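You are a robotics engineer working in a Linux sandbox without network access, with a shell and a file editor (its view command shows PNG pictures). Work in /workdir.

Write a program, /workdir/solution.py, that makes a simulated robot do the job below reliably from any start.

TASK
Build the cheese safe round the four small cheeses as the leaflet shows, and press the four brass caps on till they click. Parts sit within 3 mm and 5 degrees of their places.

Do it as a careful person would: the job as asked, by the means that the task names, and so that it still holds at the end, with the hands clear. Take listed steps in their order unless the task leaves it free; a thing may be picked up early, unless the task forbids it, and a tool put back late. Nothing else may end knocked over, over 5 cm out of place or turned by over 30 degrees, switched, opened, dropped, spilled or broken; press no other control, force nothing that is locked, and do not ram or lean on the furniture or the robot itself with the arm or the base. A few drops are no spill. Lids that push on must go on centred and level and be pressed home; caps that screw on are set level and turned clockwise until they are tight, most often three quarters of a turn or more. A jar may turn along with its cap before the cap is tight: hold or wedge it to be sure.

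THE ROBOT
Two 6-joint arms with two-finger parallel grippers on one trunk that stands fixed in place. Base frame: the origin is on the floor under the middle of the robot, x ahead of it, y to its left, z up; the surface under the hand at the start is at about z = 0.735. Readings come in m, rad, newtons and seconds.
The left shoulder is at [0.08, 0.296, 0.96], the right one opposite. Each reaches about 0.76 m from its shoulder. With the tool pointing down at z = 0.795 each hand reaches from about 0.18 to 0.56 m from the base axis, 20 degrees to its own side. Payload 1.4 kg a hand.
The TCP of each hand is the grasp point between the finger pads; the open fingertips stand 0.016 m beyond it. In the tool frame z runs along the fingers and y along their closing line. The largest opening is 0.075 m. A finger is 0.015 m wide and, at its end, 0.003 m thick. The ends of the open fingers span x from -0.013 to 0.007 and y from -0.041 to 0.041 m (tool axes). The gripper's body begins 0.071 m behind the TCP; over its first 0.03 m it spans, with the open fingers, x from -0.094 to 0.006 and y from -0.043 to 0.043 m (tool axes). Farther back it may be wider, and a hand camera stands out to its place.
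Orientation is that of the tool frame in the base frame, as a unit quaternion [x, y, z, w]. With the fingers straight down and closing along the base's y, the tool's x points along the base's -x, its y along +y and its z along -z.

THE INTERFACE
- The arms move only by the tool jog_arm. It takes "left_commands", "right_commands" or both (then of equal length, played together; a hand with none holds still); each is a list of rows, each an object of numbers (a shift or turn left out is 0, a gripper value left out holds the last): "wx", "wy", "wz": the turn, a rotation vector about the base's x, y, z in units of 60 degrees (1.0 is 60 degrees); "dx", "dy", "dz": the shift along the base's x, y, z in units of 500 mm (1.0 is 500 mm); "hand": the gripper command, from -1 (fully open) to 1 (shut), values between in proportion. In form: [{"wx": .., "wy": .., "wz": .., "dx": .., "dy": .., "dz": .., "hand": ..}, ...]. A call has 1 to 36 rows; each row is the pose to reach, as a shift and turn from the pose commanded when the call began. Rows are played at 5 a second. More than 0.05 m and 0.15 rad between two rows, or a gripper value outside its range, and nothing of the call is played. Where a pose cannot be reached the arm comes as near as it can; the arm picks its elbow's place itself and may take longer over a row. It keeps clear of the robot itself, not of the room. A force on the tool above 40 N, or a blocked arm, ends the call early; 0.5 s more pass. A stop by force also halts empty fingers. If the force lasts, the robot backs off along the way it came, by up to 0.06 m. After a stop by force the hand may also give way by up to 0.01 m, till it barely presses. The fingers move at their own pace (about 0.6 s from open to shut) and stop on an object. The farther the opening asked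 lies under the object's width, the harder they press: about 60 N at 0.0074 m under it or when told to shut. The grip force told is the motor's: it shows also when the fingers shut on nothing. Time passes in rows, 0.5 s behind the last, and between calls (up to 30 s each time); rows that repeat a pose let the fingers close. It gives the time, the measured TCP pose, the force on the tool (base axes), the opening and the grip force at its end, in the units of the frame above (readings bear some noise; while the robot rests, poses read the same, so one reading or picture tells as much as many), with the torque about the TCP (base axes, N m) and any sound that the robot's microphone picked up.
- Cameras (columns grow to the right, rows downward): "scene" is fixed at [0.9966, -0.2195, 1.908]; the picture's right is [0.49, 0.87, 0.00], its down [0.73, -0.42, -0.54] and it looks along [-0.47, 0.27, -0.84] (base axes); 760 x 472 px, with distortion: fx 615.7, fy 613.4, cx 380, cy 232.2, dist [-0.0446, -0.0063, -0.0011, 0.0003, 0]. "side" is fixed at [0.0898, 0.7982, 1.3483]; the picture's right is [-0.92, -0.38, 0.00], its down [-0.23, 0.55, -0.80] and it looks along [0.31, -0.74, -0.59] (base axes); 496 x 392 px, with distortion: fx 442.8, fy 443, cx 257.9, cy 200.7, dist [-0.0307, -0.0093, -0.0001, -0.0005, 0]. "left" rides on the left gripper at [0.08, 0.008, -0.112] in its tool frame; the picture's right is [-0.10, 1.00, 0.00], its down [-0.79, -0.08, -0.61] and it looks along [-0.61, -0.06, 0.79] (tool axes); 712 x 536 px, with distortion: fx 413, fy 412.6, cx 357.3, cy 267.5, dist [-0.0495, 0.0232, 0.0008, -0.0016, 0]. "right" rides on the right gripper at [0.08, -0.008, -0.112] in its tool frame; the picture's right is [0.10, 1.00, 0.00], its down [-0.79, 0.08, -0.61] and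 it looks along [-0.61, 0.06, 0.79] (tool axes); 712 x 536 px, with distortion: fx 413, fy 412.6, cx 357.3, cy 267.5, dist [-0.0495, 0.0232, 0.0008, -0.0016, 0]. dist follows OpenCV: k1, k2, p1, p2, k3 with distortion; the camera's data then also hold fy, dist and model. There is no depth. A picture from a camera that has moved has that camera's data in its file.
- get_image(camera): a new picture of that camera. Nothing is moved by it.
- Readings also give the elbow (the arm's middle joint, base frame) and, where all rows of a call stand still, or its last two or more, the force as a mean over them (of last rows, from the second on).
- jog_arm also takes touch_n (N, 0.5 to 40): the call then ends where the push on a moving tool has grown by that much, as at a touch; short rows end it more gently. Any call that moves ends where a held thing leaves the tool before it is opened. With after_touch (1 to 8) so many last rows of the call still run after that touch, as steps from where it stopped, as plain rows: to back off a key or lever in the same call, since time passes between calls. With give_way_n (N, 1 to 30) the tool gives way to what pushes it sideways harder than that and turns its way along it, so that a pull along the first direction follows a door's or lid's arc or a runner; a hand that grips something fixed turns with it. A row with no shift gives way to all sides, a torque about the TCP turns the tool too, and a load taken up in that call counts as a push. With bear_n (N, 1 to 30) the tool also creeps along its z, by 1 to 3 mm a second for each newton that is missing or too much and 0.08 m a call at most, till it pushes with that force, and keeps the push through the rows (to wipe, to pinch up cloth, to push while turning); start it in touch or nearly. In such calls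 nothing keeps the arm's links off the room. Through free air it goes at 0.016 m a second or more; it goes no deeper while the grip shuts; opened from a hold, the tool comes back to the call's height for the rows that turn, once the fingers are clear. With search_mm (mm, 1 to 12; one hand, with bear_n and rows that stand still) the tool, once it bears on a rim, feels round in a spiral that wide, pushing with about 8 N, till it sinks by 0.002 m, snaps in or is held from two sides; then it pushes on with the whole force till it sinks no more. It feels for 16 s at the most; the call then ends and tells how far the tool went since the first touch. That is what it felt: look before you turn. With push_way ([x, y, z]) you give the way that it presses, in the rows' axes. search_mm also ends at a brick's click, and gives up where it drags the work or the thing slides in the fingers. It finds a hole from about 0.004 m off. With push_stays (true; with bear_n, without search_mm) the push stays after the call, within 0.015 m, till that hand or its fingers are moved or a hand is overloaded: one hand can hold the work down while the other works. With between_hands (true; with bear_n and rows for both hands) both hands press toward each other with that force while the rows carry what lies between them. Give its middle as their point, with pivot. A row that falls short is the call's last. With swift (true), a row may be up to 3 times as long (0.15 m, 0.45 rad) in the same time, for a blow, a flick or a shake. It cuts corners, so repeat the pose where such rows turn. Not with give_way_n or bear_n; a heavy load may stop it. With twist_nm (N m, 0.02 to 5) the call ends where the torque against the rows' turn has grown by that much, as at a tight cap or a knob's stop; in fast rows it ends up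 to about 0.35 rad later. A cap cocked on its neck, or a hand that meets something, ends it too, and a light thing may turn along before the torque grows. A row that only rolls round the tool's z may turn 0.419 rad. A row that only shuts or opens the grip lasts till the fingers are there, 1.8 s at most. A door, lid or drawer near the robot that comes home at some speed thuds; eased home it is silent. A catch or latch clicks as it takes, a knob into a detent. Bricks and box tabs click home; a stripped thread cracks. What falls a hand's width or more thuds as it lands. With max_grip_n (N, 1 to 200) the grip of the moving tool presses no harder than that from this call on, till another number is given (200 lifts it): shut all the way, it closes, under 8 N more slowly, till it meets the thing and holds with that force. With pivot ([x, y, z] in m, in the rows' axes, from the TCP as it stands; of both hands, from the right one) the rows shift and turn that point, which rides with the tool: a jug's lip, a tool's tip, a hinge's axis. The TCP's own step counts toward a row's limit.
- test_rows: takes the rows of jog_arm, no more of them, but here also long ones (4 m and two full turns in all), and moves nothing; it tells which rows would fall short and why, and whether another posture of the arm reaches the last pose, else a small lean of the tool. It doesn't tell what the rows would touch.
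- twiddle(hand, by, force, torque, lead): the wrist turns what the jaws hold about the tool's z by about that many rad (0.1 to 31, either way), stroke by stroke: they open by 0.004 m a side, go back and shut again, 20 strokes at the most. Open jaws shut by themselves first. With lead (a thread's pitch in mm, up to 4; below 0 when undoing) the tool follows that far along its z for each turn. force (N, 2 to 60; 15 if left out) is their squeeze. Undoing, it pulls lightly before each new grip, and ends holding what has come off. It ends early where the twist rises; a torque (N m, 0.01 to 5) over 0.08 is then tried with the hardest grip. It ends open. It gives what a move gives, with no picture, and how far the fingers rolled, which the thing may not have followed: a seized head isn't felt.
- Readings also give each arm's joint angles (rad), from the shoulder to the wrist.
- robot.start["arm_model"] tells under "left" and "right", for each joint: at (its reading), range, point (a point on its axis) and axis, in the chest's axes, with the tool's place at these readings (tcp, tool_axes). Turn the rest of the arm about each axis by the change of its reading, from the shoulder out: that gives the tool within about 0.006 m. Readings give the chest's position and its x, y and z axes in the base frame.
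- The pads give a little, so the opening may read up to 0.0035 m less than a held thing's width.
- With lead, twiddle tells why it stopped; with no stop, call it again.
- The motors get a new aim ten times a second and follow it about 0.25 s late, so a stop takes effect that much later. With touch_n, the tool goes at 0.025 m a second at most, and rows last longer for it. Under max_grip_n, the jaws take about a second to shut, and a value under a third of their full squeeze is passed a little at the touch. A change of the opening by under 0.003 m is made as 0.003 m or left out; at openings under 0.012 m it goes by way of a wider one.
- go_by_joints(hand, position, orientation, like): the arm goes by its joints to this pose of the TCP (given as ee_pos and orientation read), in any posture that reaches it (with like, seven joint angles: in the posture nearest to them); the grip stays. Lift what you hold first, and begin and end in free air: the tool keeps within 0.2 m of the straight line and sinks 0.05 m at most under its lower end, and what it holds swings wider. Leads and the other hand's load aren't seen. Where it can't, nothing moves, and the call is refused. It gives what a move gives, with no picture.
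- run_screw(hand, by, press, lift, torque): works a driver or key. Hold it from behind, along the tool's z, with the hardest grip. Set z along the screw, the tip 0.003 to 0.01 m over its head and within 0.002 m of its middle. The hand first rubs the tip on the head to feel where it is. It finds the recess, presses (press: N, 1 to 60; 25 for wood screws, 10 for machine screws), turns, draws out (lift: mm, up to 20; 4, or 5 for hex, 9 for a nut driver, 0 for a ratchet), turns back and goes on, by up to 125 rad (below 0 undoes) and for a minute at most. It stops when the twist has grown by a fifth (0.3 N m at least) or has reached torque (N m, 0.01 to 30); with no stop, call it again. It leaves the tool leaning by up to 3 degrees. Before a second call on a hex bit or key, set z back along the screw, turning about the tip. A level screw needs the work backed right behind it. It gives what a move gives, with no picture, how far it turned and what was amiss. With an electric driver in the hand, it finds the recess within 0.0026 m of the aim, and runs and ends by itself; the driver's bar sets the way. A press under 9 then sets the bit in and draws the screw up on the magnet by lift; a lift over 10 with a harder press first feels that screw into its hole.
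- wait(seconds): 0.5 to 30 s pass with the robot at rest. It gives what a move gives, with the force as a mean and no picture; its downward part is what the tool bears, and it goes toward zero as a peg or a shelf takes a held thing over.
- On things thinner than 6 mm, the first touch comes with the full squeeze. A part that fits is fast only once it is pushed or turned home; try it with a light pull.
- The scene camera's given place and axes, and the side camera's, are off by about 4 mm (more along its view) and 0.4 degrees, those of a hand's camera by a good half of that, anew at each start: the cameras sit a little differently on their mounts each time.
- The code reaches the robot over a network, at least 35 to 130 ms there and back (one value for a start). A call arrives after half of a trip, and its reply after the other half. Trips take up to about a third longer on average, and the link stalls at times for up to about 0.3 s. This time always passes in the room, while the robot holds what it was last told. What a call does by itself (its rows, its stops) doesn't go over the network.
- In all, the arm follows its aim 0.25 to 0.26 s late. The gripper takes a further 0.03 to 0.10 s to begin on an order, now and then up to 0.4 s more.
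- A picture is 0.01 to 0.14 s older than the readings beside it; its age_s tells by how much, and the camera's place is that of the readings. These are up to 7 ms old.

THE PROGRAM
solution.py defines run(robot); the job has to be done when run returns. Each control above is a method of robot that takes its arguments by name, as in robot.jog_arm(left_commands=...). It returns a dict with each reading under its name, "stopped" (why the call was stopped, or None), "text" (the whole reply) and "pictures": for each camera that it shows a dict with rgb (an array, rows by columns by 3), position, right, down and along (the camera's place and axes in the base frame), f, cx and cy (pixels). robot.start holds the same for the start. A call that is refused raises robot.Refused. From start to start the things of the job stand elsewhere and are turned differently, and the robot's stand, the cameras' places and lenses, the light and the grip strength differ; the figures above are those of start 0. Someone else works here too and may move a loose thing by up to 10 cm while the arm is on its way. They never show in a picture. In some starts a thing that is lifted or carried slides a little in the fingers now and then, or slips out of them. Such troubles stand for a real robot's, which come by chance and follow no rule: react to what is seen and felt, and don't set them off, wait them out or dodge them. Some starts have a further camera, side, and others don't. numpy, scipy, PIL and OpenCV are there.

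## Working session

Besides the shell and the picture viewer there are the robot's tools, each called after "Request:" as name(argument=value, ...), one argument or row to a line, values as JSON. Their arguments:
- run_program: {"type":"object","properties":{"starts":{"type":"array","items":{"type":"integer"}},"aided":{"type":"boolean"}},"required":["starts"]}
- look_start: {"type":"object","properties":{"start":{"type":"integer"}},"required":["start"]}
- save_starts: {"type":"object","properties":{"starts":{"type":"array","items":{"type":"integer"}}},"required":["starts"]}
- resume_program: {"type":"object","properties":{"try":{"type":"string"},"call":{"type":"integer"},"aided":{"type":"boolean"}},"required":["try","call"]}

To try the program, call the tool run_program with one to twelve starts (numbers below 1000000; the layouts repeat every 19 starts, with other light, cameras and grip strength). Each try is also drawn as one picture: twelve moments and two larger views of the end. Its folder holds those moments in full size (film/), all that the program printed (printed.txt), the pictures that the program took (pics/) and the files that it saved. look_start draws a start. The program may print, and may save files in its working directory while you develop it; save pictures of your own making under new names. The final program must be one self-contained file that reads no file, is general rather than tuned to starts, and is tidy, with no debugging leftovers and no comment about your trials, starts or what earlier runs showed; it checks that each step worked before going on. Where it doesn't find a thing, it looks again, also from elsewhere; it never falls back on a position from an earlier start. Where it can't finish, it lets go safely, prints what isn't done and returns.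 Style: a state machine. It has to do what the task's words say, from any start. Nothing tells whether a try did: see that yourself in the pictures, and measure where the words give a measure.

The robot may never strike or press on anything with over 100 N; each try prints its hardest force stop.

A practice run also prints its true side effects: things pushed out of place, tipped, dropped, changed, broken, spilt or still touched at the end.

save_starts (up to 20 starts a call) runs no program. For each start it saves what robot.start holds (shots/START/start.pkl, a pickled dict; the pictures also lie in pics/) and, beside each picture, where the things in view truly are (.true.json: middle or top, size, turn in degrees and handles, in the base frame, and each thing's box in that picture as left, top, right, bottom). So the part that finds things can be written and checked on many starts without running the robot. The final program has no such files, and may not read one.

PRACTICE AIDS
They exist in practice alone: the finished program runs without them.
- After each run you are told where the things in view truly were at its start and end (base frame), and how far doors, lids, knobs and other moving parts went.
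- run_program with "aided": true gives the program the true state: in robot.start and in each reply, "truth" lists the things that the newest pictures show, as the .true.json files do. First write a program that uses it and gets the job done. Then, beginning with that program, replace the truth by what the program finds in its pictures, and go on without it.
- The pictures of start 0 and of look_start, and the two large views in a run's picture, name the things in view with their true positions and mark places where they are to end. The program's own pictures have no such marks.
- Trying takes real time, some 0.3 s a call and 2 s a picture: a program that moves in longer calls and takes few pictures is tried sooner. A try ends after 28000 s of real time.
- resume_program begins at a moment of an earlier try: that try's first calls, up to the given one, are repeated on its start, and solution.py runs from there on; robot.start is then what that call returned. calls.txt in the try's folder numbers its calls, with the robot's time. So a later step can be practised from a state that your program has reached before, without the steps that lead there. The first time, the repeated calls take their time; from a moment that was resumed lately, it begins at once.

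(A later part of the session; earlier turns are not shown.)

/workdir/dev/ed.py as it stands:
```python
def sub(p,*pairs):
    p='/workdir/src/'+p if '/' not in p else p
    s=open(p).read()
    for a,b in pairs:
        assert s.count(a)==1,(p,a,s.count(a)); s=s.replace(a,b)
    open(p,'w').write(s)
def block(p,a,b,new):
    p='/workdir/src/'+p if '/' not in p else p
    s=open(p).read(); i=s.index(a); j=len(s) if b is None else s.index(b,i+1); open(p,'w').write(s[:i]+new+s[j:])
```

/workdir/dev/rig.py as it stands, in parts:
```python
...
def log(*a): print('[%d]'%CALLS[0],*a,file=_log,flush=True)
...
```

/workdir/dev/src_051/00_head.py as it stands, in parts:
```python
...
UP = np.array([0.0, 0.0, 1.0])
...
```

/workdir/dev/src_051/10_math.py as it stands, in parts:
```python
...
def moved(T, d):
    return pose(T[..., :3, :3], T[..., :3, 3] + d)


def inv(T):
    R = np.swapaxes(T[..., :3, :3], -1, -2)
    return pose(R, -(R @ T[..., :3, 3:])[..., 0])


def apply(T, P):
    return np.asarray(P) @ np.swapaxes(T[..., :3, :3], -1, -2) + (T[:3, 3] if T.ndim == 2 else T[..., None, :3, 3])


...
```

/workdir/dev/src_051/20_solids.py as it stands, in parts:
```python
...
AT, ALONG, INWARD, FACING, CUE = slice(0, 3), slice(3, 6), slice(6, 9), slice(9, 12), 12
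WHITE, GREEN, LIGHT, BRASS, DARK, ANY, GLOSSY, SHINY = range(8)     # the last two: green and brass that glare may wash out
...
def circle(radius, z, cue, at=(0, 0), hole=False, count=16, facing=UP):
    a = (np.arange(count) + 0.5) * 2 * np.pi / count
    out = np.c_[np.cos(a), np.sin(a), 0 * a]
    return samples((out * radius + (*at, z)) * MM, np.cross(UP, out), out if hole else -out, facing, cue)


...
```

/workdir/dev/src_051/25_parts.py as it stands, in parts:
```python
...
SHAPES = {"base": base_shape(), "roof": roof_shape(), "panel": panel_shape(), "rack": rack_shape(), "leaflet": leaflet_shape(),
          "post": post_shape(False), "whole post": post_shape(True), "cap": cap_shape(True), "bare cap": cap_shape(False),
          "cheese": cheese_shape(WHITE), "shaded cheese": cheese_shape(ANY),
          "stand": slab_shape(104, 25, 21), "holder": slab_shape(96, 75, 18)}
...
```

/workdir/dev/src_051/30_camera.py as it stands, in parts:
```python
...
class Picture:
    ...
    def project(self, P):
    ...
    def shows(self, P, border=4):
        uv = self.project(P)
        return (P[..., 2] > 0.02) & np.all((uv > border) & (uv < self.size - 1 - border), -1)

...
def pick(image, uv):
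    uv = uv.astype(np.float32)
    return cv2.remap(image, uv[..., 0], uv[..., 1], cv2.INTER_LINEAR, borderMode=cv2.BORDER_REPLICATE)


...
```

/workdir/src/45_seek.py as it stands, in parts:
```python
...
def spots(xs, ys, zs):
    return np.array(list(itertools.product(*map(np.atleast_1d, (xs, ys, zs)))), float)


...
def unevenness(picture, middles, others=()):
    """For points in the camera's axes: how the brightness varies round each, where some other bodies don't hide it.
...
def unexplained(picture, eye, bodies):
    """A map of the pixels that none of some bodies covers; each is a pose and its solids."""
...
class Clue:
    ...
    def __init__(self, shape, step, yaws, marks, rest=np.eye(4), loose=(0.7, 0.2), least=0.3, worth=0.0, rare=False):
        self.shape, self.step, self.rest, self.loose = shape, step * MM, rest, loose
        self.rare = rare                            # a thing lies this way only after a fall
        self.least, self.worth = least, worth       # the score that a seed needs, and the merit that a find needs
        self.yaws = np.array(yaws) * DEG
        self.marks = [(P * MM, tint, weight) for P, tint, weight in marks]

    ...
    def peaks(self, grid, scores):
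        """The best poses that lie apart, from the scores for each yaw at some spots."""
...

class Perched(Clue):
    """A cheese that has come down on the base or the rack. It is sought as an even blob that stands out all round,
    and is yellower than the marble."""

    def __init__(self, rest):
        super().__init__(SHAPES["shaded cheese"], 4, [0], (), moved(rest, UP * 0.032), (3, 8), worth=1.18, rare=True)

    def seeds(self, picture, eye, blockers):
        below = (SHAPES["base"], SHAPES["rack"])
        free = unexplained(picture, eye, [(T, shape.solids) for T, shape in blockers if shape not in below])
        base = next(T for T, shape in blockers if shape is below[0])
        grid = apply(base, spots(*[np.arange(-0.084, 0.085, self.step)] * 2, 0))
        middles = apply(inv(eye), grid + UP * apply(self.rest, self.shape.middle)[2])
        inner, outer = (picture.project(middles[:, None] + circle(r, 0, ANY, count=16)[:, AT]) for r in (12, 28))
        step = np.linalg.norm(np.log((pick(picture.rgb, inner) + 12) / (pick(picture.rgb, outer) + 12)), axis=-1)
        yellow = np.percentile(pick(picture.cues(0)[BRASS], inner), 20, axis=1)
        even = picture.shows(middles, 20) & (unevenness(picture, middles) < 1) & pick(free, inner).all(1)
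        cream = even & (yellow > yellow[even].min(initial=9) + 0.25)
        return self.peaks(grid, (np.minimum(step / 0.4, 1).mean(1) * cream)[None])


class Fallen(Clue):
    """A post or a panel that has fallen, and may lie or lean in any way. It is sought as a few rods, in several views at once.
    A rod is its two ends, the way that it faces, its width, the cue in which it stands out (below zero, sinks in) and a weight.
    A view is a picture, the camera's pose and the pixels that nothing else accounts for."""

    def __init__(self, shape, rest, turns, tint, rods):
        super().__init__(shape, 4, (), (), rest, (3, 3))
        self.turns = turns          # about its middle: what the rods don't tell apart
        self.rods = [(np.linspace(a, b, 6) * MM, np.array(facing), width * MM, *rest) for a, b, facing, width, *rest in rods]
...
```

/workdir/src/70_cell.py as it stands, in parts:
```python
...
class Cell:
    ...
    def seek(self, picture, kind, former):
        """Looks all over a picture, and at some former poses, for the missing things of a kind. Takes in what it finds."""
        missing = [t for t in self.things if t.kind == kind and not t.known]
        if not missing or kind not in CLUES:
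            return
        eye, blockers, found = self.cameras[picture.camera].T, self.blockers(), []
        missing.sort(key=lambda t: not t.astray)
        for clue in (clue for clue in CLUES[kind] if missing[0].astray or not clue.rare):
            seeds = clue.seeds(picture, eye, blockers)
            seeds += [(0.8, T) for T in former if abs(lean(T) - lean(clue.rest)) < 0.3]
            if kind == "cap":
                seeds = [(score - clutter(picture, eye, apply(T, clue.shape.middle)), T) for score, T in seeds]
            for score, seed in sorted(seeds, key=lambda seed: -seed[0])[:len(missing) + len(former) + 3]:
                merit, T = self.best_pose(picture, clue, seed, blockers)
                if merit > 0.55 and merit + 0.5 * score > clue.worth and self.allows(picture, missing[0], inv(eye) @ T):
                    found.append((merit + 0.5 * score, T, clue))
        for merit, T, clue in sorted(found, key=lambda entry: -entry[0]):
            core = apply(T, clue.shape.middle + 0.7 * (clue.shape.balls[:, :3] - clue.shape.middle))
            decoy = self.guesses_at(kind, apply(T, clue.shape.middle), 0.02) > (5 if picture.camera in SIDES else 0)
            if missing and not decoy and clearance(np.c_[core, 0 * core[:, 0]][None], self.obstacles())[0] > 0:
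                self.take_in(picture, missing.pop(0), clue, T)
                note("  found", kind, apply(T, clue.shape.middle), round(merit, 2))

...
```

```bash
cd /workdir && cat src/80_build.py
```

```text
# ---------------------------------------------------------------- the job

MOST_STEPS, MOST_MISHAPS, MOST_ROUNDS, MOST_STROKES, MOST_GLANCES = 600, 24, 4, 8, 7
TONGUE, PITCH = np.array([0.0635, 0, 0]), 5 * DEG


class Builder:
    """The state machine: each state is a method that does one step, checks it and returns the next state."""

    def __init__(self, cell):
        self.cell, self.steps, self.yard, self.eyes = cell, [], None, []
        self.move = self.arm = self.thing = self.how = None
        self.resume = self.overview             # the state that goes on after a mishap
        self.mishaps = self.retries = self.fumbles = self.rounds = self.strokes = self.snaps = 0
        self.weary = False                      # it gives up as soon as the hands are empty

    def run(self):
        state = self.begin
        for count in range(MOST_STEPS + 30):
            try:
                state = state()
            except Trouble as trouble:
                print("mishap:", trouble)
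                self.mishaps, self.retries, state = self.mishaps + 1, self.retries + 1, self.recover
            self.weary = count > MOST_STEPS or self.mishaps > MOST_MISHAPS
            if state is None or self.weary and not (self.arm and self.arm.held):
                break
        self.finish()

    # -- finding the parts

    def begin(self):
        """Takes stock in the first pictures."""
        cell = self.cell
        for name in SIDES:
            cell.see_fingers(cell.lenses[name])
        for name in sorted(cell.lenses, key=lambda name: (name in SIDES, name)):
            cell.scan(cell.lenses[name])
        return self.overview

    def overview(self):
        """With both arms out of the way, the fixed cameras look for what is missing; each hand's camera finds its bearings."""
        cell, self.rounds = self.cell, self.rounds + 1
        if self.rounds > MOST_ROUNDS:
            return None
        self.resume, cell.dropped, cell.unseen[:] = self.survey, [], True
        for thing in cell.things:
            thing.glances, thing.views = 0, []
            thing.sure = thing.sure and not (thing.astray and thing.kind in LYING)
        for arm in cell.arms.values():
            arm.rest()
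        for name in cell.lenses:
            if name not in SIDES:
                cell.scan(cell.shoot(name))
        for arm, base in itertools.product(cell.arms.values(), cell.known("base")):
            cell.glance(base.middle, base, [arm])
        return self.survey

    def survey(self):
        """The hands' cameras look closely at what is only guessed, and all over the table for what is missing."""
        cell, self.resume = self.cell, self.survey
        guessed = [t for t in cell.known() if not t.sure]
        hunted = [t for t in cell.things if t.fallen and not t.known and t.glances < MOST_GLANCES]
        if hunted:
            cell.hunt(hunted[0], [place.seats()[0] for place in self.free(hunted[0]) + free_slots(cell, hunted[0])])
        elif guessed:
            cell.check(guessed[0])
        elif any(not t.known and not t.fallen for t in cell.things) and cell.unseen.any():
            k = np.argmin(np.linalg.norm(PATCHES - cell.last_loss, axis=1) + 9 * ~cell.unseen)
            cell.unseen[k] = False
            cell.glance(PATCHES[k])
        elif self.steps:
            return self.choose
        elif len(cell.known()) < len(cell.things) and self.rounds < 2 or len(cell.known("base", "rack", "roof")) < 3:
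            return self.overview
        else:
            base = cell.known("base")[0]
            self.steps, self.yard = places(base), yard(base, *cell.known("roof", "rack"))
            return self.choose
        return self.survey

    # -- choosing

    def choose(self):
        """Picks the next move of the leaflet's next step."""
        self.resume = self.choose
        for place in self.steps[-1]:
            if place.thing and place.open:
                return self.clinch
        at = self.stage()
        if at is None:
            return None
        self.move = move = self.rescue(at) or self.early_move(at) or self.next_move(at)
        if move is None:
            return self.overview
        self.arm, self.thing, self.how = move.arm, move.thing, move.how
        note(*describe(self))
        return self.reach

    def stage(self):
        """Which of the leaflet's steps is due; None after the last."""
        return next((k for k, step in enumerate(self.steps) if any(place.open for place in step)), None)

    def loose(self, kind):
        return [t for t in self.cell.known(kind) if not t.home]

    def free(self, thing):
        return [place for place in sum(self.steps, []) if place.kind == thing.kind and not place.thing]

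    def rescue(self, at):
        """A post or panel that has fallen is taken before those that it may lean on: to a place or to a slot."""
        for thing in self.loose(self.steps[at][0].kind):
            for goals in (self.free(thing), free_slots(self.cell, thing)) if thing.fallen and lean(thing.T) > 0.1 else ():
                moves = [Move(self.cell, [thing], goal, whim=0.7 * self.retries) for goal in goals]
                if any(np.isfinite(move.cost) for move in moves) and self.retries % 6 < 5:
                    return min(moves, key=lambda move: move.cost)
        return None

    def early_move(self, at):
        """A part that the growing safe would put out of reach is fetched before."""
        for k in range(at, len(self.steps)):
            for thing in self.loose(self.steps[k][0].kind):
                if thing.kind in ("cheese", "cap") and not thing.handy:
                    with self.cell.when_filled(self.steps[:k + 1]):
                        thing.handy = can_take(self.cell, thing)
                    if not thing.handy and can_take(self.cell, thing):
                        move = detour(self.cell, thing, self.steps[:k + 1], self.yard)
                        if np.isfinite(move.cost):
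                            return move
        return None

    def next_move(self, at):
        """A part that sits askew in a place is set again first. Else the hardest open place gets the part that suits it best.
        Where no part can go straight there, one goes by way of another place or of a spot on the table, or is raked nearer."""
        cell, step, kind, whim = self.cell, self.steps[at], self.steps[at][0].kind, 0.7 * self.retries
        free = [place for place in step if not place.thing]
        askew = [Move(cell, [t], place, whim=whim) for place in free for t in self.loose(kind) if place.holds(t)]
        moves = askew or [Move(cell, self.loose(kind), place, whim=whim) for place in free]
        if kind in FALLEN and any(lean(t.T) < 0.1 for t in self.loose(kind)):
            moves = [m if np.isfinite(m.cost) else Move(cell, [p.thing for p in step if p.thing], m.place) for m in moves]
        good = [m for m in moves if np.isfinite(m.cost)]
        if good:
            return max(good, key=lambda m: (m.thing.home, m.cost))
        for thing in (t for t in self.loose(kind) if t.fallen or kind not in FALLEN):
            move = detour(cell, thing, self.steps[:at + 1], self.yard)
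            if not np.isfinite(move.cost) and kind == "cap" and self.strokes < MOST_STROKES:
                move = Stroke(cell, thing, whim + 0.2 * self.strokes)
            if np.isfinite(move.cost):
                return move
        return None

    # -- taking a part

    def approach(self, grip):
        """Brings the hand, opened just enough, above a grip."""
        arm, how = self.arm, self.how
        if how.wide < arm.opening or arm.room(arm.q[None], how.wide)[0] > 0.005:
            arm.grip(how.wide)
        T, height = self.thing.T @ grip, how.lift + 0.015
        arm.travel(arm.above(moved(T, (way_off(T) - UP) * height), height))
        if how.wide > arm.opening + 0.002:
            arm.grip(how.wide)

    def reach(self):
        """From above the part, makes sure that it is still where it was. Every third try trusts the other views."""
        cell, arm, thing, before = self.cell, self.arm, self.thing, self.thing.T
        self.approach(self.move.grip)
        picture = cell.shoot(arm.side)
        if thing.kind == "cap" and thing.T[2, 3] < TABLE + 0.02:
            doubted = cell.in_view(picture, thing) > (0.6 if self.move.place else 0.95)
        else:
            doubted = cell.study(picture, thing).get(thing) is False and not thing.home
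        if doubted and self.retries % 3 < 2:
            thing.sure = False
            cell.scan(picture)
            if not thing.known:
                cell.suspect(thing.middle)
        way, turn = apart(before @ self.move.grip, thing.T @ self.move.grip)
        note("reach", thing.known, thing.sure, round(way / MM, 1), round(turn / DEG, 1))
        easy = np.isfinite(awkwardness(arm, (thing.T @ self.move.grip)[None], self.how.wide, [thing], 0)[0])
        if thing.known and thing.sure and way < 0.008 and turn < 12 * DEG and easy:
            return self.grasp if self.move.place else self.rake
        self.retries += 1
        return self.survey

    def rake(self):
        """Draws a cap over the table under the fingers, and looks where it has got to."""
        cell, arm, T = self.cell, self.arm, self.thing.T @ self.move.grip
        self.strokes, self.resume = self.strokes + 1, self.survey
        arm.line(moved(T, UP * 0.016))
        arm.settle(moved(T, UP * 0.016), np.zeros(3), 2 * MM, 2, 0.7)
        cell.misplace(self.thing)
        arm.line(T, 0.006)
        note("rake", (arm.T - T)[:3, 3] / MM, arm.force)
        arm.line(moved(T, self.move.way), 0.005)
        note("raked", (arm.T - T)[:3, 3] / MM, arm.force)
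        arm.withdraw(0.05)
        cell.scan(cell.shoot(arm.side))
        return self.survey

    def close_in(self, grip):
        arm, thing = self.arm, self.thing
        arm.line(moved(thing.T @ grip, way_off(thing.T @ grip) * 0.007))
        self.cell.look(arm.side, thing)
        miss = arm.settle(thing.T @ grip, np.zeros(3), 1.5 * MM, 3, 0.7)
        arm.grip(0, self.how.force)
        note("grasp miss", miss / MM, "opening", round(arm.opening / MM, 1))
        if not self.holding():
            thing.loosen(thing.play(3))
            raise Trouble("missed the " + thing.kind)

    def clicked(self):
        """Whether a cap has clicked since it was picked up."""
        return self.thing.kind == "cap" and self.cell.snaps > self.snaps

    def holding(self):
        return -0.005 < self.arm.opening - self.how.width < 0.008

    def grasp(self):
        arm, thing, how, move = self.arm, self.thing, self.how, self.move
        self.close_in(move.grip)
        for place in sum(self.steps, []):
            if place.thing is thing:
                place.empty()
        deep = max((place.entry for place in self.free(thing) if place.holds(thing)), default=0)
        thing.fallen, thing.astray, self.snaps, self.fumbles = False, False, self.cell.snaps, 0
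        thing.hand_to(arm)
        arm.held, thing.shape = thing, SHAPES.get("shaded " + thing.kind, thing.shape)
        thing.local = inv(move.hold) @ move.grip @ thing.local
        thing.local[1, 3] -= apply(thing.local, move.hold[:3, 3])[1]
        thing.loosen(thing.play(1.2) + spread(0.3, 0.8))
        self.resume = self.reconsider
        arm.withdraw(max(how.lift, deep + 0.02))
        self.cell.look(arm.side, thing)
        note("in hand", pose_step(thing.local @ move.hold) * U)
        return self.resume

    # -- putting a part

    def reconsider(self):
        """Picks the seat for the load as it lies in the fingers. A load that has none, or has failed often, is put back."""
        cell, thing, move = self.cell, self.thing, self.move
        if isinstance(move.place, Station) and self.fumbles < 2 and move.revise([move.place]):
            return self.set_down
        free, slots = [place for place in self.free(thing) if place in self.steps[self.stage()]], free_slots(cell, thing)
        rests = [np.eye(4), FALLEN["post"].rest] if thing.kind == "post" else [np.eye(4)]
        stations = [Station(free_poses(cell, thing, self.yard, rest)) for rest in rests]
        planned = [move.place] * (isinstance(move.place, Place) and self.fumbles < 3)
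        for choice in (planned, free, slots, stations) if self.fumbles % 6 < 4 and not self.weary else (slots, stations, free):
            if move.revise(choice):
                note("reconsider", type(move.place).__name__, self.seat()[:3, 3], move.turn, move.short)
                return self.set_down if choice is stations else self.carry
        raise Trouble("no place for the " + thing.kind + " is within reach")

    def seat(self):
        return self.move.place.seats()[self.move.turn]

    def tool_at(self, height):
        """Where the tool is when its load is this high above the seat."""
        return moved(self.seat(), UP * height) @ inv(self.thing.local)

    def offset(self):
        return pose_step(inv(self.seat()) @ self.thing.T)

    def height(self, point=(0, 0, 0)):
        """How high a point of the part is above the seat."""
        return apply(inv(self.seat()) @ self.thing.T, point)[2]

    def sight_load(self, *cameras, seen=()):
        """Looks how the part lies to its carrier. Tells for each thing in sight whether any camera has found it."""
        seen = dict(seen)
        for camera in cameras:
            for thing, found in self.cell.look(camera, self.thing, self.move.place.carrier.thing).items():
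                seen[thing] = found or seen.get(thing, False)
            note("   offset", self.offset() * U, true_error(self))
        return seen

    def let_go(self, opening):
        self.thing.hand_to(None)
        self.arm.held, self.arm.claims = None, []
        self.arm.grip(opening, self.how.force)

    def set_down(self):
        """Puts the load on the table, and looks how it has come to lie."""
        cell, arm, thing = self.cell, self.arm, self.thing
        arm.travel(arm.above(self.tool_at(self.move.short), HOVER))
        cell.look(arm.side, thing)
        arm.line(self.tool_at(self.move.short), 0.008)
        arm.settle(self.tool_at(self.move.short), np.zeros(3), 3 * MM, 1, 0.7)
        self.resume = self.survey
        cell.misplace(thing)
        self.let_go(self.how.wide)
        arm.withdraw(0.05)
        cell.scan(cell.shoot(arm.side))
        return self.survey

    def carry(self):
        """Brings the load above its place, and the other hand to where its camera sees both: anew, while doubt is left."""
        cell, arm, thing, move, place = self.cell, self.arm, self.thing, self.move, self.move.place
        arm.travel(arm.above(self.tool_at(place.entry), max(HOVER, place.near)))
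        thing.loosen(thing.play(0.5))
        self.sight_load(arm.side)
        arm.steer(arm.above(self.tool_at(place.entry), place.near))
        arm.claims = [arm.joints_for(self.tool_at(h))[0] for h in (place.entry, place.entry / 2, 0)]
        spot, carrier, seen = self.seat()[:3, 3] + UP * (place.entry + 0.01), place.carrier.thing, {}
        for view in range(3):
            self.eyes = [arm.other.side] * cell.watch(arm.other, thing, carrier, spot, view + self.retries > 0) + [arm.side]
            seen = self.sight_load(*self.eyes, seen=seen)
            note("doubt", np.sqrt(np.linalg.eigvalsh(cell.belief.doubt(carrier, thing)[:2, :2]).max()) / MM)
            if np.linalg.eigvalsh(cell.belief.doubt(carrier, thing)[:2, :2]).max() < (0.45 * MM) ** 2:
                break
        if not any(found for t, found in seen.items() if t.home or t.kind == "base") and cell.follow(cell.known("base")[0]):
            raise Trouble("the safe has been shifted")
        if not seen.get(thing, self.retries > 0 and self.holding()):
            raise Trouble("lost sight of the " + thing.kind)
        turn = move.turn
        if not move.revise([place]):
            raise Trouble("the " + thing.kind + " lies badly in the fingers")
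        if move.turn != turn:
            return self.carry
        if thing.kind == "panel" and not isinstance(place, Slot):
            return self.slot_in
        return self.tuck if thing.kind in ("rack", "post") else self.lower

    def push(self, T, point, force):
        return self.arm.pushing(self.arm.joints_for(T)[0], apply(T, point), force)

    def tuck(self):
        """A square foot into a square hole: tilted, one corner dips in, slides into the hole's corner, and the rest follows."""
        arm, thing, seat = self.arm, self.thing, self.seat()
        half, tilt, dip = {"post": (6, 10 * DEG, -0.001), "rack": (55.5, 7 * DEG, -0.007)}[thing.kind]

        def at(corner, height, back, tilt):
            low, way = np.r_[corner * half * MM, 0], unit(np.r_[corner, 0])
            T = pose(rot(np.cross(UP, way) * tilt), low - way * back + UP * (self.move.place.entry + height))
            return seat @ T @ pose(None, -low) @ inv(thing.local)

        costs = awkwardness(arm, np.array([at(c, 0, 0, tilt) for c in CORNERS]), self.how.width, [thing], -1)
        corner = CORNERS[np.argmin(costs + self.cell.rng.uniform(0, 0.3 + self.retries, 4))]
        tip, way = apply(thing.local, np.r_[corner * half * MM, 0]), seat[:3, :3] @ unit(np.r_[corner, 0])
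        arm.line(at(corner, 0.006, 0.0045, tilt))
        arm.settle(at(corner, 0.006, 0.0045, tilt), tip, 1.2 * MM, 3, 0.7)
        arm.steer(self.push(at(corner, dip, 0.0045, tilt), tip, -3 * UP), step=0.004)
        arm.jiggle(self.push(at(corner, dip, 0, tilt), tip, 3 * way - 3.5 * UP), 0.5)
        note("slide", self.offset() * U, arm.force)
        arm.steer(self.push(at(corner, min(dip, -0.003), 0, 0), tip, 1.5 * way - 5 * UP), step=0.006)
        note("right", self.offset() * U, arm.force)
        return self.press_home

    def dip(self, aim, point, within, depth):
        """Lines a point of the load up just above where it lies at the pose aim (given from the seat), and lets it sink."""
        arm, thing = self.arm, self.thing
        for _ in range(5):
            tip = apply(thing.local, point)
            start = arm.nodded(arm.joints_for(self.seat() @ aim @ inv(thing.local))[0], tip, -0.005)
            arm.settle(arm.frames(start)[-1], tip, 0.6 * within, 4, 0.7)
            self.sight_load(*self.eyes)
            tip, height = apply(thing.local, point), self.height(point) - apply(aim, point)[2]
            miss = apply(inv(self.seat()) @ arm.frames(arm.nodded(arm.q, tip, height))[-1], tip) - apply(aim, point)
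            note("miss", miss / MM, round(height / MM, 1))
            if height > 0.017:
                raise Trouble("the " + thing.kind + " is caught on something")
            if np.linalg.norm(miss[:2]) < within:
                break
        arm.steer(arm.nodded(arm.joints_for_reported(arm.aim), tip, height + depth), step=0.003)
        note("nod", (apply(inv(self.seat()) @ thing.T, point) - apply(aim, point)) / MM, arm.force)

    def lower(self):
        within = {"cheese": 1.8, "roof": 1.5}.get(self.thing.kind, 1.3) * MM
        self.dip(shift(0, 0, self.move.place.entry), np.zeros(3), within, 0.007)
        return self.press_home

    def slot_in(self):
        """A panel goes in tilted: first one tongue, then the other, each a little clear of its groove's floor."""
        arm, thing, entry = self.arm, self.thing, self.move.place.entry

        def aim(low, end):
            return pose(ry(low * PITCH), end * (TONGUE - (0.0017, 0, 0)) + UP * entry) @ pose(None, -end * TONGUE)

        tools = np.array([self.seat() @ aim(low, low) @ inv(thing.local) for low in (1, -1)])
        costs = awkwardness(arm, tools, self.how.width, [thing], -1)
        low = (1, -1)[np.argmin(costs + self.cell.rng.uniform(0, 0.3 + self.retries, 2))]
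        arm.steer(arm.above(self.tool_at(entry), 0.014), step=0.008)
        for end in (low, -low):
            self.dip(aim(low, end), end * TONGUE, 1.1 * MM, 0.009)
            if self.height(end * TONGUE) > entry - 0.004:
                deeper = moved(self.seat() @ aim(low, end), -0.006 * UP) @ inv(thing.local)
                arm.jiggle(self.push(deeper, apply(thing.local, end * TONGUE), -UP), 0.7)
                note("jiggle", self.height(end * TONGUE) / MM, arm.force)
            if self.height(end * TONGUE) > entry - 0.003:
                raise Trouble("the panel rests on a post")
        arm.jiggle(arm.joints_for(self.tool_at(entry - 0.02))[0], 0.4)
        note("level", self.offset() * U, arm.force)
        arm.line(self.tool_at(self.move.short + 0.004), 0.008)
        return self.press_home

    def press_home(self):
        arm, thing, short = self.arm, self.thing, self.move.short
        force = {"cheese": 1.5, "cap": 2, "panel": 4}.get(thing.kind, 7) * (short == 0)
        arm.jiggle(self.push(self.tool_at(short), thing.local[:3, 3], -force * UP), 0.6)
        note("press", self.offset() * U, arm.force)
        arm.steer(arm.joints_for(self.tool_at(max(short, self.height())))[0], step=0.008)
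        thing.loosen(thing.play(1))
        self.sight_load(*self.eyes)
        if self.height() > self.move.place.slack or np.linalg.norm(self.offset()[:2]) > 0.007:
            raise Trouble("the " + thing.kind + " did not go down")
        return self.release

    def release(self):
        self.resume = self.inspect
        self.let_go(self.how.ajar)
        self.arm.withdraw(0.04)
        return self.inspect

    def inspect(self):
        """Looks, from new sides if need be, whether the part sits in its place."""
        cell, thing, place, carrier = self.cell, self.thing, self.move.place, self.move.place.carrier.thing
        high = (self.move.short + place.proud) / 2
        thing.reset(inv(carrier.T) @ moved(self.seat(), UP * high), spread(np.array([1.5, 1.5, 1.5 + high / MM]), 2), carrier)
        seen = self.sight_load(*self.eyes).get(thing)
        for arm in (self.arm, self.arm.other):
            if not (seen and place.suits(self.offset())) and cell.watch(arm, thing, carrier, thing.middle, True):
                seen = self.sight_load(arm.side).get(thing) or seen
        if not seen and not self.clicked():
            cell.misplace(thing)
            return self.survey
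        if place.suits(self.offset()) or self.clicked():
            place.fill(thing, self.seat())
            self.retries, self.rounds, cell.dropped = 0 if thing.home else self.retries, 1, []
            return self.choose
        self.resume = self.choose
        raise Trouble("the " + thing.kind + " sits askew")

    def clinch(self):
        """Takes a cap anew from above, and presses harder and harder until it clicks. If that fails twice, it is set anew."""
        cell, place = self.cell, next(place for place in self.steps[-1] if place.thing and place.open)
        self.thing, self.how = thing, how = place.thing, HANDLING["cap"]
        if not self.clicked():
            place.presses += 1
            upright = 4 * lean(how.grips @ pose(DOWN)) ** 2 + cell.rng.uniform(0, min(1, place.presses - 1), len(how.grips))
            costs = {arm: cost_to_take(arm, thing, how, thing.T) + upright for arm in cell.arms.values()}
            self.arm = arm = min(costs, key=lambda arm: costs[arm].min())
            grip = how.grips[costs[arm].argmin()]
            note("clinch", arm.side, costs[arm].min(), lean(grip @ pose(DOWN)) / DEG)
            self.approach(grip)
            cell.look(arm.side, thing)
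            self.close_in(grip)
            q = arm.q
            for force in (10, 16, 22, 27, 32, 36):
                if not self.clicked():
                    arm.steer(arm.pushing(q, thing.T[:3, 3], -force * UP), step=0.012)
                    note("clinch", force, (arm.T - arm.frames(q)[-1])[:3, 3] / MM, arm.force)
            arm.steer(q, step=0.015)
            arm.grip(how.ajar)
            arm.withdraw(0.04)
        if not self.clicked():
            if place.presses == 2:
                place.empty()
                thing.loosen(thing.play(3))
            raise Trouble("the cap did not click")
        place.done, self.retries = True, 0
        return self.choose

    # -- mishaps and the end

    def recover(self):
        """The hand backs off. A load that it still holds is tried again; one that is gone is sought."""
        arm, thing = self.arm, self.thing
        for each in self.cell.arms.values():
            each.claims = []
            if not each.aim_known:
                each.set_aim()
        if arm is None:
            return self.resume
        with contextlib.suppress(Trouble):
            if self.retries > 1 or arm.room(arm.q[None])[0] < min(0.01, arm.room(arm.q[None], ignore=[arm.other])[0]):
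                arm.other.rest(False)
        over = arm.held and np.linalg.norm(self.offset()[:2]) < 0.03
        if arm.held and not self.holding():
            thing.hand_to(None)
            arm.held, self.resume = None, self.inspect if over and isinstance(self.move.place, Place) else self.survey
            if self.resume == self.survey:
                self.cell.misplace(thing)
        if over and arm.held and self.clicked():
            return self.release
        if arm.held:
            self.fumbles += 1
            thing.loosen(thing.play(2))
        elif arm.opening < self.how.ajar - 0.003:
            arm.grip(self.how.ajar)
        if over and arm.held and self.height() < self.move.place.entry + HOVER:
            arm.withdraw(self.move.place.entry + HOVER + 0.005 - self.height())
        elif not arm.held and arm.room(arm.q[None], ignore=[arm.other])[0] < 0.01:
            arm.withdraw(0.03)
        return self.resume

    def unload(self):
        """Lowers a load for which no place was found as far as there is room below it, and lets go."""
        arm = self.arm
        with contextlib.suppress(Trouble):
            q, spare = arm.joints_for(moved(arm.T, -UP * np.arange(0, 0.4, 0.004)[:, None]))
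            free = np.cumprod((arm.room(q) > -0.002) & (spare > 0))
            arm.steer(*q[:max(1, free.sum())], step=0.008)
        self.let_go(self.how.ajar)
        arm.withdraw(0.04)

    def finish(self):
        """Empties the hands, takes them away, and tells what is not done."""
        with contextlib.suppress(Trouble):
            if self.arm and self.arm.held:
                self.unload()
        for arm in self.cell.arms.values():
            with contextlib.suppress(Trouble):
                arm.rest()
        left = collections.Counter(place.kind for place in sum(self.steps or places(None), []) if not place.done)
        undone = ", ".join(f"{count} x {kind}" for kind, count in left.items())
        print("Not done: " + undone if undone else "The cheese safe is built.")


def run(robot):
    Builder(Cell(robot)).run()
```

```bash
cd /workdir && cat dev/ed.py dev/x_drop.py dev/t_astray.py dev/assemble.py dev/batch.py && time python3 dev/t_rep3.py
```

```text
def sub(p,*pairs):
    p='/workdir/src/'+p if '/' not in p else p
    s=open(p).read()
    for a,b in pairs:
        assert s.count(a)==1,(p,a,s.count(a)); s=s.replace(a,b)
    open(p,'w').write(s)
def block(p,a,b,new):
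    p='/workdir/src/'+p if '/' not in p else p
    s=open(p).read(); i=s.index(a); j=len(s) if b is None else s.index(b,i+1); open(p,'w').write(s[:i]+new+s[j:])
exec(open('/workdir/dev/rig.py').read())
SEED,N=1,5
def run(robot):
    b,state=load_builder(robot,'054_start918273/b0199.pkl'); cell=b.cell; rng=np.random.default_rng(SEED)
    t=b.thing; place=b.move.place
    def truth():
        r=cell.robot.get_image(camera='scene'); return [(np.round(u['centre'],3).tolist(),u['tilt']) for u in r['truth'] if 'cheese' in u['name']]
    for k in range(N):
        if k:
            others=[p for p in b.steps[1] if p.thing]; place=others[rng.integers(len(others))]; t=place.thing
            b.move=m=Move(cell,[t],place); b.arm,b.thing,b.how=m.arm,t,m.how
            s=b.reach(); 
            if s!=b.grasp: print('no reach'); return
            b.grasp()
        b.reconsider(); arm=b.arm
        out=unit((place.seats()[0]-place.carrier.thing.T)[:3,3]*(1,1,0)); way=rz(rng.uniform(-1.5,1.5))@out*rng.uniform(.012,.035)
        arm.travel(arm.above(moved(b.tool_at(0.035),way),0.015)); arm.grip(b.how.ajar); c0=CALLS[0]; b.resume=b.reconsider
        arm.grip(0.056)
        print('drop',k,way*1e3,truth()); log('DROP',k); b.retries=1; b.mishaps=0
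        Builder.finish=lambda s:None
        drive(b,b.recover,lambda b,s:b.stage()!=1 or CALLS[0]>c0+220,most=6)
        print('  ->',b.stage(),CALLS[0]-c0,'calls',truth())
        if b.stage()==1: return
exec(open('/workdir/dev/rig.py').read())
_log=open('/dev/null','w'); W=cv2.imwrite; cv2.imwrite=lambda *a:None
tiles=[]; B=Cell.best_pose; cand=[]
def bp(cell,picture,clue,seed,blockers):
    m,T=B(cell,picture,clue,seed,blockers); cand.append((m,CLUES['cheese'].index(clue),T)); return m,T
Cell.best_pose=bp
for a in sys.argv[1:]:
    if '_' in a or a.endswith('*'): run=a; continue
    n=int(a); f=glob.glob('runs/%s*/s%04d.pkl'%(run,n))[0]
    cell,cam=replay(f); p=Picture(cam,cell.robot.get_image(cam)['pictures'][cam]); tr=pickle.load(open(f,'rb'))['extra']['truth'] or []
    t=next(t for t in cell.things if t.kind=='cheese' and (t.astray or not t.home and not t.hand)); t.known=t.sure=False; t.astray=True; cell.dropped=[]
    cell.study(p); cand.clear(); t0=time.process_time(); cell.seek(p,'cheese',[]); dt=time.process_time()-t0
    im=cv2.resize(p.rgb.astype(np.uint8),None,fx=1.5,fy=1.5,interpolation=cv2.INTER_CUBIC); s='none'
    if t.known:
        f=_match(cell,p,t); drawfit(p,f,im,1.5); u=min((u for u in tr if 'cheese' in u['name']),key=lambda u:np.linalg.norm(u['centre']-t.middle),default=None)
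        s='lean %.0f'%(lean(t.T)/DEG)+(' true %s err %.0f'%(u['tilt'],np.linalg.norm(u['centre']-t.middle)*1e3) if u else '')
    print(n,'%.1fs'%dt,s,' | ',' '.join('c%d %.2f(%.0f)'%(k,m,lean(T)/DEG) for m,k,T in sorted(cand,key=lambda c:-c[0])[:4]))
    im=cv2.resize(im[:640],(590,354),interpolation=cv2.INTER_AREA); cv2.putText(im,str(n),(5,20),0,.7,(255,255,0),2); tiles.append(im)
while len(tiles)%3: tiles.append(tiles[0]*0)
W('/workdir/v/a.png',np.vstack([np.hstack(tiles[i:i+3]) for i in range(0,len(tiles),3)])[:,:,::-1])
import glob,re,sys,ast
s='\n'.join(open(f).read().strip('\n')+'\n\n' for f in sorted(glob.glob('/workdir/src/*.py')))
s='\n'.join(l for l in s.split('\n') if not l.strip().startswith(('note(','note_fit(')))
s=re.sub(r'\n{4,}','\n\n\n',s).rstrip('\n')+'\n'
ast.parse(s)
open(sys.argv[1] if len(sys.argv)>1 else '/workdir/solution.py','w').write(s)
L=s.split('\n'); print(len(L),'lines; longest',sorted(map(len,L))[-5:], 'over 128:',sum(len(l)>128 for l in L), 'over 140:',sum(len(l)>140 for l in L))
names=re.findall(r'[A-Za-z_]\w*',s)
import collections; C=collections.Counter(names)
t=ast.parse(s); defs=set()
for n in ast.walk(t):
    if isinstance(n,(ast.FunctionDef,ast.ClassDef)): defs.add(n.name)
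    if isinstance(n,ast.Name) and isinstance(n.ctx,ast.Store): defs.add(n.id)
    if isinstance(n,ast.Attribute) and isinstance(n.ctx,ast.Store): defs.add(n.attr)
print('once:',[d for d in defs if C[d]==1])
exec(open('/workdir/dev/rig.py').read())
def run(robot):
    t0=time.process_time(); cell=Cell(Counted(robot)); b=Builder(cell); drive(b,b.begin,most=9); print(CALLS[0],'calls',round(time.process_time()-t0),'s cpu')
turned 0.23541512825169966
[np.float32(3.7890253), np.float32(0.12210274), np.float32(inf), np.float32(0.15836716)]
   c3 score 1.00 merit 0.41 [431.88 115.44 779.48] [436.05 108.27 777.92] lean 10 clear 0.7 False [0.26 0.35]
   c3 score 0.94 merit 0.59 [423.82  11.45 779.44] [426.99   7.92 781.13] lean 2 clear 5.6 True [0.37 0.44]
   c3 score 0.93 merit 0.45 [447.88 107.43 779.49] [448.79 106.16 778.32] lean 12 clear -1.1 False [0.23 0.37]
   c3 score 0.93 merit 0.67 [419.84  43.45 779.45] [421.14  42.63 779.52] lean 13 clear 2.0 True [0.37 0.41]
   c4 score 0.98 merit 0.72 [435.88 107.44 786.98] [429.36 103.85 788.27] lean 89 clear 3.8 False [0.37 0.39]
   c4 score 0.95 merit 0.65 [423.87  91.45 786.97] [426.77  92.6  784.9 ] lean 92 clear -1.6 True [0.44 0.47]
   c4 score 0.93 merit 0.77 [419.86  75.45 786.97] [424.83  80.33 784.79] lean 98 clear 0.1 True [0.46 0.46]
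   c4 score 0.93 merit 0.68 [415.84  51.45 786.96] [423.88  44.11 786.49] lean 95 clear 5.9 True [0.37 0.39]
210 taken for in the ring: False | found (array([424.43,  80.51, 783.67]), 97)
   c3 score 0.68 merit 0.27 [567.86  63.36 779.52] [569.85  66.21 781.71] lean 3 clear 9.5 True [1.65 1.83]
   c3 score 0.64 merit 0.53 [471.82   3.42 779.47] [465.73   1.8  775.7 ] lean 13 clear -1.9 False [0.67 1.12]
   c3 score 0.50 merit 0.19 [567.83  19.36 779.51] [563.57  17.78 776.08] lean 4 clear 3.6 True [0.27 1.73]
   c3 score 0.50 merit 0.04 [567.85  47.36 779.52] [563.5   48.58 774.83] lean 2 clear 2.8 True [0.12 1.83]
   c4 score 0.67 merit 0.27 [563.83  15.36 787.  ] [567.83  15.3  795.34] lean 76 clear 18.1 True [1.8  1.83]
   c4 score 0.67 merit 0.29 [567.84  39.36 787.01] [572.05  39.97 793.05] lean 85 clear 16.0 True [1.76 1.82]
   c4 score 0.66 merit 0.40 [563.86  63.36 787.02] [563.01  66.75 786.29] lean 96 clear 9.1 True [0.61 1.81]
   c4 score 0.47 merit 0.26 [567.79 -40.64 786.98] [572.74 -39.6  792.1 ] lean 87 clear 15.2 True [1.47 1.53]
213 taken for in the ring: False | found False
   c3 score 0.85 merit 0.14 [471.89 127.44 779.52] [466.81 123.38 771.46] lean 3 clear -0.8 True [0.46 1.51]
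   c3 score 0.82 merit 0.00 [451.89 123.45 779.51] [451.89 123.45 779.51] lean 0 clear 7.9 True [0.43 2.21]
   c3 score 0.77 merit 0.86 [463.8   -4.56 779.47] [472.99  -8.92 783.89] lean 12 clear 6.6 True [0.37 0.46]
   c3 score 0.76 merit 0.12 [503.89 127.42 779.53] [506.8  123.18 777.87] lean 10 clear 4.4 True [0.31 1.89]
   c4 score 0.86 merit 0.73 [459.8  -12.55 786.96] [464.03 -10.37 791.72] lean 89 clear 11.2 True [0.41 0.55]
   c4 score 0.82 merit 0.29 [463.88 119.44 787.02] [469.26 118.13 788.74] lean 93 clear 11.7 True [1.94 2.07]
   c4 score 0.81 merit 0.36 [479.89 123.43 787.02] [478.48 129.35 791.98] lean 100 clear 14.7 True [2.12 2.17]
   c4 score 0.78 merit 0.35 [495.89 123.42 787.03] [498.84 123.37 791.02] lean 97 clear 13.8 True [1.73 2.04]
215 taken for in the ring: False | found (array([472.91,  -9.14, 783.81]), 13)
   c1 score 0.47 merit 0.00 [475.  -55.  755.5] [475.  -55.  755.5] lean 90 clear -6.4 False [0.24 0.36]
   c2 score 0.47 merit 0.00 [475.19 -55.   757.19] [475.19 -55.   757.19] lean 45 clear -5.9 False [0.25 0.35]
   c3 score 0.98 merit 0.50 [475.82  -0.57 779.47] [475.96   1.29 780.15] lean 15 clear 2.2 True [0.52 1.19]
   c3 score 0.85 merit 0.27 [407.88  79.48 779.48] [407.61  84.64 777.76] lean 5 clear 5.1 False [0.42 0.45]
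   c3 score 0.66 merit 0.25 [403.87  63.48 779.47] [407.26  65.51 776.78] lean 10 clear 3.3 False [0.32 0.39]
   c3 score 0.63 merit 0.33 [407.8  -40.52 779.43] [409.47 -36.6  777.46] lean 9 clear 4.0 True [0.07 1.19]
   c4 score 0.97 merit 0.67 [471.83   7.44 786.97] [475.23   2.68 790.86] lean 72 clear 7.8 True [0.35 1.  ]
   c4 score 0.80 merit 0.48 [411.87  71.48 786.98] [412.01  72.3  786.28] lean 89 clear 6.2 True [0.36 0.4 ]
   c4 score 0.75 merit 0.41 [503.8  -40.58 786.96] [501.25 -46.34 791.17] lean 93 clear 14.2 True [0.93 1.  ]
   c4 score 0.73 merit 0.34 [447.8  -40.55 786.94] [451.16 -47.32 792.67] lean 81 clear 15.7 True [1.07 1.18]
221 taken for in the ring: False | found False
   c0 score 0.45 merit 0.00 [ 570. -455.  753.] [ 570. -455.  753.] lean 0 clear 40.0 True [-0.17 -0.15]
   c1 score 0.52 merit 0.00 [ 570.  -505.   755.5] [ 570.  -505.   755.5] lean 90 clear 40.0 False [-0.14 -0.13]
   c1 score 0.52 merit 0.00 [ 575.  -475.   755.5] [ 575.  -475.   755.5] lean 90 clear 40.0 True [-0.15 -0.14]
   c1 score 0.50 merit 0.00 [ 565.  -460.   755.5] [ 565.  -460.   755.5] lean 90 clear 40.0 True [-0.15 -0.14]
   c1 score 0.45 merit 0.00 [ 575.  -445.   755.5] [ 575.  -445.   755.5] lean 90 clear 40.0 True [-0.18 -0.15]
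   c2 score 0.52 merit 0.00 [ 570.19 -505.    757.19] [ 570.19 -505.    757.19] lean 45 clear 40.0 True [-0.15 -0.14]
   c2 score 0.52 merit 0.00 [ 575.19 -475.    757.19] [ 575.19 -475.    757.19] lean 45 clear 40.0 True [-0.14 -0.14]
   c2 score 0.50 merit 0.00 [ 565.19 -460.    757.19] [ 565.19 -460.    757.19] lean 45 clear 40.0 True [-0.15 -0.14]
   c2 score 0.45 merit 0.00 [ 575.19 -445.    757.19] [ 575.19 -445.    757.19] lean 45 clear 40.0 True [-0.16 -0.14]
   c3 score 0.92 merit 0.52 [419.88  55.47 779.47] [423.99  51.35 780.89] lean 12 clear 3.2 True [0.35 0.38]
   c3 score 0.89 merit 0.54 [407.87  43.48 779.46] [409.32  46.45 778.54] lean 9 clear 5.1 True [0.33 0.39]
   c3 score 0.87 merit 0.68 [411.9   79.48 779.48] [421.06  85.78 775.55] lean 4 clear -0.2 True [0.45 0.49]
   c3 score 0.85 merit 0.58 [431.87  43.46 779.47] [428.25  48.7  779.61] lean 7 clear 2.8 True [0.35 0.4 ]
   c4 score 0.91 merit 0.70 [431.87  43.46 786.97] [427.36  46.44 788.02] lean 104 clear 3.1 True [0.35 0.39]
   c4 score 0.90 merit 0.64 [419.9   91.47 786.99] [426.62  86.49 784.61] lean 95 clear -0.4 True [0.44 0.49]
   c4 score 0.87 merit 0.60 [411.87  47.48 786.97] [414.06  45.83 786.94] lean 79 clear 8.8 True [0.35 0.38]
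   c4 score 0.77 merit 0.57 [419.89  63.47 786.98] [416.29  52.8  790.33] lean 94 clear 7.2 True [0.35 0.37]
233 taken for in the ring: False | found False
   c0 score 0.89 merit 0.54 [ 490. -135.  753.] [ 480.7  -136.99  752.52] lean 21 clear 17.9 True [0.28 0.5 ]
   c0 score 0.75 merit 0.62 [ 480. -150.  753.] [ 479.33 -144.47  746.27] lean 21 clear 9.6 True [0.27 0.41]
   c1 score 0.91 merit 0.87 [ 490.  -140.   755.5] [ 480.46 -136.36  754.2 ] lean 93 clear 17.8 True [0.27 0.45]
   c1 score 0.57 merit 0.89 [ 475.  -150.   755.5] [ 480.11 -137.97  752.6 ] lean 93 clear 16.2 True [0.27 0.45]
   c1 score 0.47 merit 0.74 [ 495.  -120.   755.5] [ 480.24 -132.    757.92] lean 98 clear 23.2 True [0.28 0.57]
   c2 score 0.91 merit 0.75 [ 490.19 -140.    757.19] [ 481.62 -135.75  755.76] lean 48 clear 20.0 True [0.26 0.46]
   c2 score 0.57 merit 0.77 [ 475.19 -150.    757.19] [ 481.24 -137.48  753.96] lean 48 clear 17.9 True [0.26 0.45]
   c2 score 0.47 merit 0.64 [ 495.19 -120.    757.19] [ 480.16 -130.64  759.56] lean 45 clear 25.2 True [0.28 0.59]
   c3 score 0.97 merit 0.59 [403.9   43.44 779.46] [407.8   44.73 777.24] lean 7 clear 4.4 True [0.36 0.4 ]
   c3 score 0.95 merit 0.43 [423.88   7.43 779.45] [431.22   7.36 779.62] lean 8 clear 3.0 False [0.35 0.83]
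   c3 score 0.94 merit 0.47 [431.95 115.42 779.5 ] [436.57 108.82 772.42] lean 13 clear -1.4 False [0.39 0.43]
   c3 score 0.93 merit 0.59 [423.91  51.43 779.47] [426.25  43.19 776.38] lean 2 clear 0.8 True [0.39 0.44]
   c4 score 0.92 merit 0.74 [419.92  75.43 786.98] [428.76  79.18 783.7 ] lean 90 clear -8.7 True [0.45 0.48]
   c4 score 0.91 merit 0.68 [435.95 119.42 787.  ] [436.18 108.95 788.04] lean 81 clear 7.9 False [0.37 0.43]
   c4 score 0.91 merit 0.69 [423.91  47.43 786.97] [426.16  46.52 787.15] lean 106 clear 3.8 True [0.37 0.41]
   c4 score 0.86 merit 0.57 [431.9   31.42 786.96] [437.09  28.68 787.95] lean 106 clear 7.0 False [0.41 1.26]
247 taken for in the ring: False | found (array([ 480.46, -136.65,  753.97]), 93)
real	0m16.909s
user	0m17.002s
sys	0m0.144s
```

```bash
cd /workdir && cat > /tmp/e.py <<'EOF'
import sys; sys.path.insert(0,'/workdir/dev')
from ed import *
block('45_seek.py','class Perched(Clue):','class Fallen(Clue):','''class Perched(Clue):
    """A cheese that has come down on the base or the rack. It is sought as an even blob with an edge all round."""

    def __init__(self, rest):
        super().__init__(SHAPES["shaded cheese"], 3, [0], (), moved(rest, UP * 0.032), (3, 8), worth=1.2, rare=True)
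        self.tries = 10

    def seeds(self, picture, eye, blockers):
        below = (SHAPES["base"], SHAPES["rack"])
        free = unexplained(picture, eye, [(T, shape.solids) for T, shape in blockers if shape not in below])
        base = next(T for T, shape in blockers if shape is below[0])
        grid = apply(base, spots(*[np.arange(-0.084, 0.085, self.step)] * 2, 0))
        middles = apply(inv(eye), grid + UP * apply(self.rest, self.shape.middle)[2])
        rings = [picture.project(middles[:, None] + circle(r, 0, ANY, count=16)[:, AT]) for r in range(6, 29, 2)]
        steps = np.linalg.norm(np.diff([np.log(pick(picture.rgb, uv) + 12) for uv in rings], axis=0), axis=-1)
        edge, inside = np.minimum(steps[5:].max(0) / 0.2, 1).mean(1), np.minimum(steps[:4].max(0) / 0.3, 1).mean(1)
        even = picture.shows(middles, 20) & (unevenness(picture, middles) < 1) & (pick(free, rings[2]).mean(1) > 0.7)
        return self.peaks(grid, ((edge - 0.5 * inside) * even)[None])


''')
sub('45_seek.py',('''        self.rare = rare                            # a thing lies this way only after a fall
''','''        self.rare = rare                            # a thing lies this way only after a fall
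        self.tries = 3                              # how many more seeds are fitted than things are sought
'''))
sub('70_cell.py',('[:len(missing) + len(former) + 3]','[:len(missing) + len(former) + clue.tries]'))
EOF
python3 /tmp/e.py && time python3 dev/t_rep3.py | awk '/taken|turned/ || ($5>0.7)'
```

```text
turned 0.23541512825169966
   c3 score 0.81 merit 0.86 [480.8  -13.59 779.46] [475.5   -8.07 779.76] lean 12 clear 2.8 True [0.27 0.32]
   c4 score 0.71 merit 0.82 [417.86  79.45 786.97] [422.43  80.48 783.34] lean 77 clear 2.1 True [0.42 0.47]
   c4 score 0.69 merit 0.81 [447.88 112.43 786.99] [450.11 108.35 786.37] lean 78 clear 5.9 True [0.18 0.36]
   c4 score 0.66 merit 0.78 [414.85  61.46 786.96] [419.18  62.98 786.61] lean 114 clear 3.6 True [0.4  0.44]
210 taken for in the ring: False | found (array([475.67,  -7.46, 781.86]), 12)
   c3 score 0.84 merit 0.94 [486.81 -10.59 779.44] [479.47  -8.44 776.08] lean 12 clear 0.4 True [0.25 0.32]
   c3 score 0.76 merit 0.86 [471.81  -7.58 779.44] [474.81  -7.34 782.26] lean 12 clear 5.0 True [0.25 0.32]
   c4 score 0.81 merit 0.86 [402.84  40.46 786.93] [401.81  42.88 788.33] lean 79 clear 11.1 True [0.11 0.12]
   c4 score 0.76 merit 0.78 [465.81  -4.58 786.94] [468.45  -5.83 790.1 ] lean 93 clear 9.6 True [0.25 0.32]
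   c4 score 0.69 merit 0.79 [402.83  25.46 786.93] [401.93  26.57 786.17] lean 78 clear 9.0 True [0.11 0.12]
213 taken for in the ring: False | found (array([477.26,  -7.88, 779.01]), 12)
   c3 score 0.77 merit 0.82 [477.84  -7.58 779.42] [477.07  -6.64 779.78] lean 12 clear 3.0 True [0.36 0.46]
   c4 score 0.76 merit 0.84 [399.86  22.47 786.9 ] [400.3   17.05 782.81] lean 71 clear 5.4 True [0.18 0.2 ]
   c4 score 0.76 merit 0.78 [468.84  -7.58 786.92] [470.53  -9.73 787.71] lean 105 clear 6.9 True [0.38 0.45]
   c4 score 0.73 merit 0.75 [420.82 -40.54 786.88] [422.16 -44.72 789.  ] lean 78 clear 11.9 True [0.37 0.4 ]
   c4 score 0.69 merit 0.80 [399.87  37.47 786.91] [400.56  34.73 783.65] lean 70 clear 6.1 True [0.18 0.19]
215 taken for in the ring: False | found (array([400.27,  16.34, 783.63]), 71)
   c3 score 0.76 merit 0.77 [471.86  -4.57 779.41] [475.43  -7.41 781.43] lean 11 clear 4.6 True [0.32 0.83]
   c3 score 0.63 merit 0.78 [477.86 -19.57 779.41] [475.47 -13.77 774.86] lean 12 clear -0.1 True [0.33 0.79]
221 taken for in the ring: False | found False
   c4 score 0.71 merit 0.72 [426.92  46.46 786.91] [427.97  46.6  786.39] lean 95 clear 1.7 True [0.35 0.41]
233 taken for in the ring: False | found False
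   c1 score 0.91 merit 0.83 [ 490.  -135.   755.5] [ 480.84 -135.75  755.16] lean 89 clear 18.3 True [0.27 0.45]
   c1 score 0.67 merit 0.87 [ 480.  -150.   755.5] [ 480.39 -137.72  752.85] lean 87 clear 16.3 True [0.27 0.45]
   c2 score 0.91 merit 0.75 [ 490.19 -135.    757.19] [ 479.87 -133.85  756.27] lean 43 clear 21.5 True [0.27 0.57]
   c2 score 0.67 merit 0.75 [ 480.19 -150.    757.19] [ 481.36 -137.31  754.09] lean 48 clear 18.1 True [0.26 0.45]
   c4 score 0.72 merit 0.73 [420.97  82.43 786.92] [424.66  82.67 784.1 ] lean 79 clear 1.1 True [0.45 0.47]
247 taken for in the ring: False | found (array([ 480.6, -135.8,  755. ]), 88)
real	0m36.137s
user	0m36.059s
sys	0m0.305s
```

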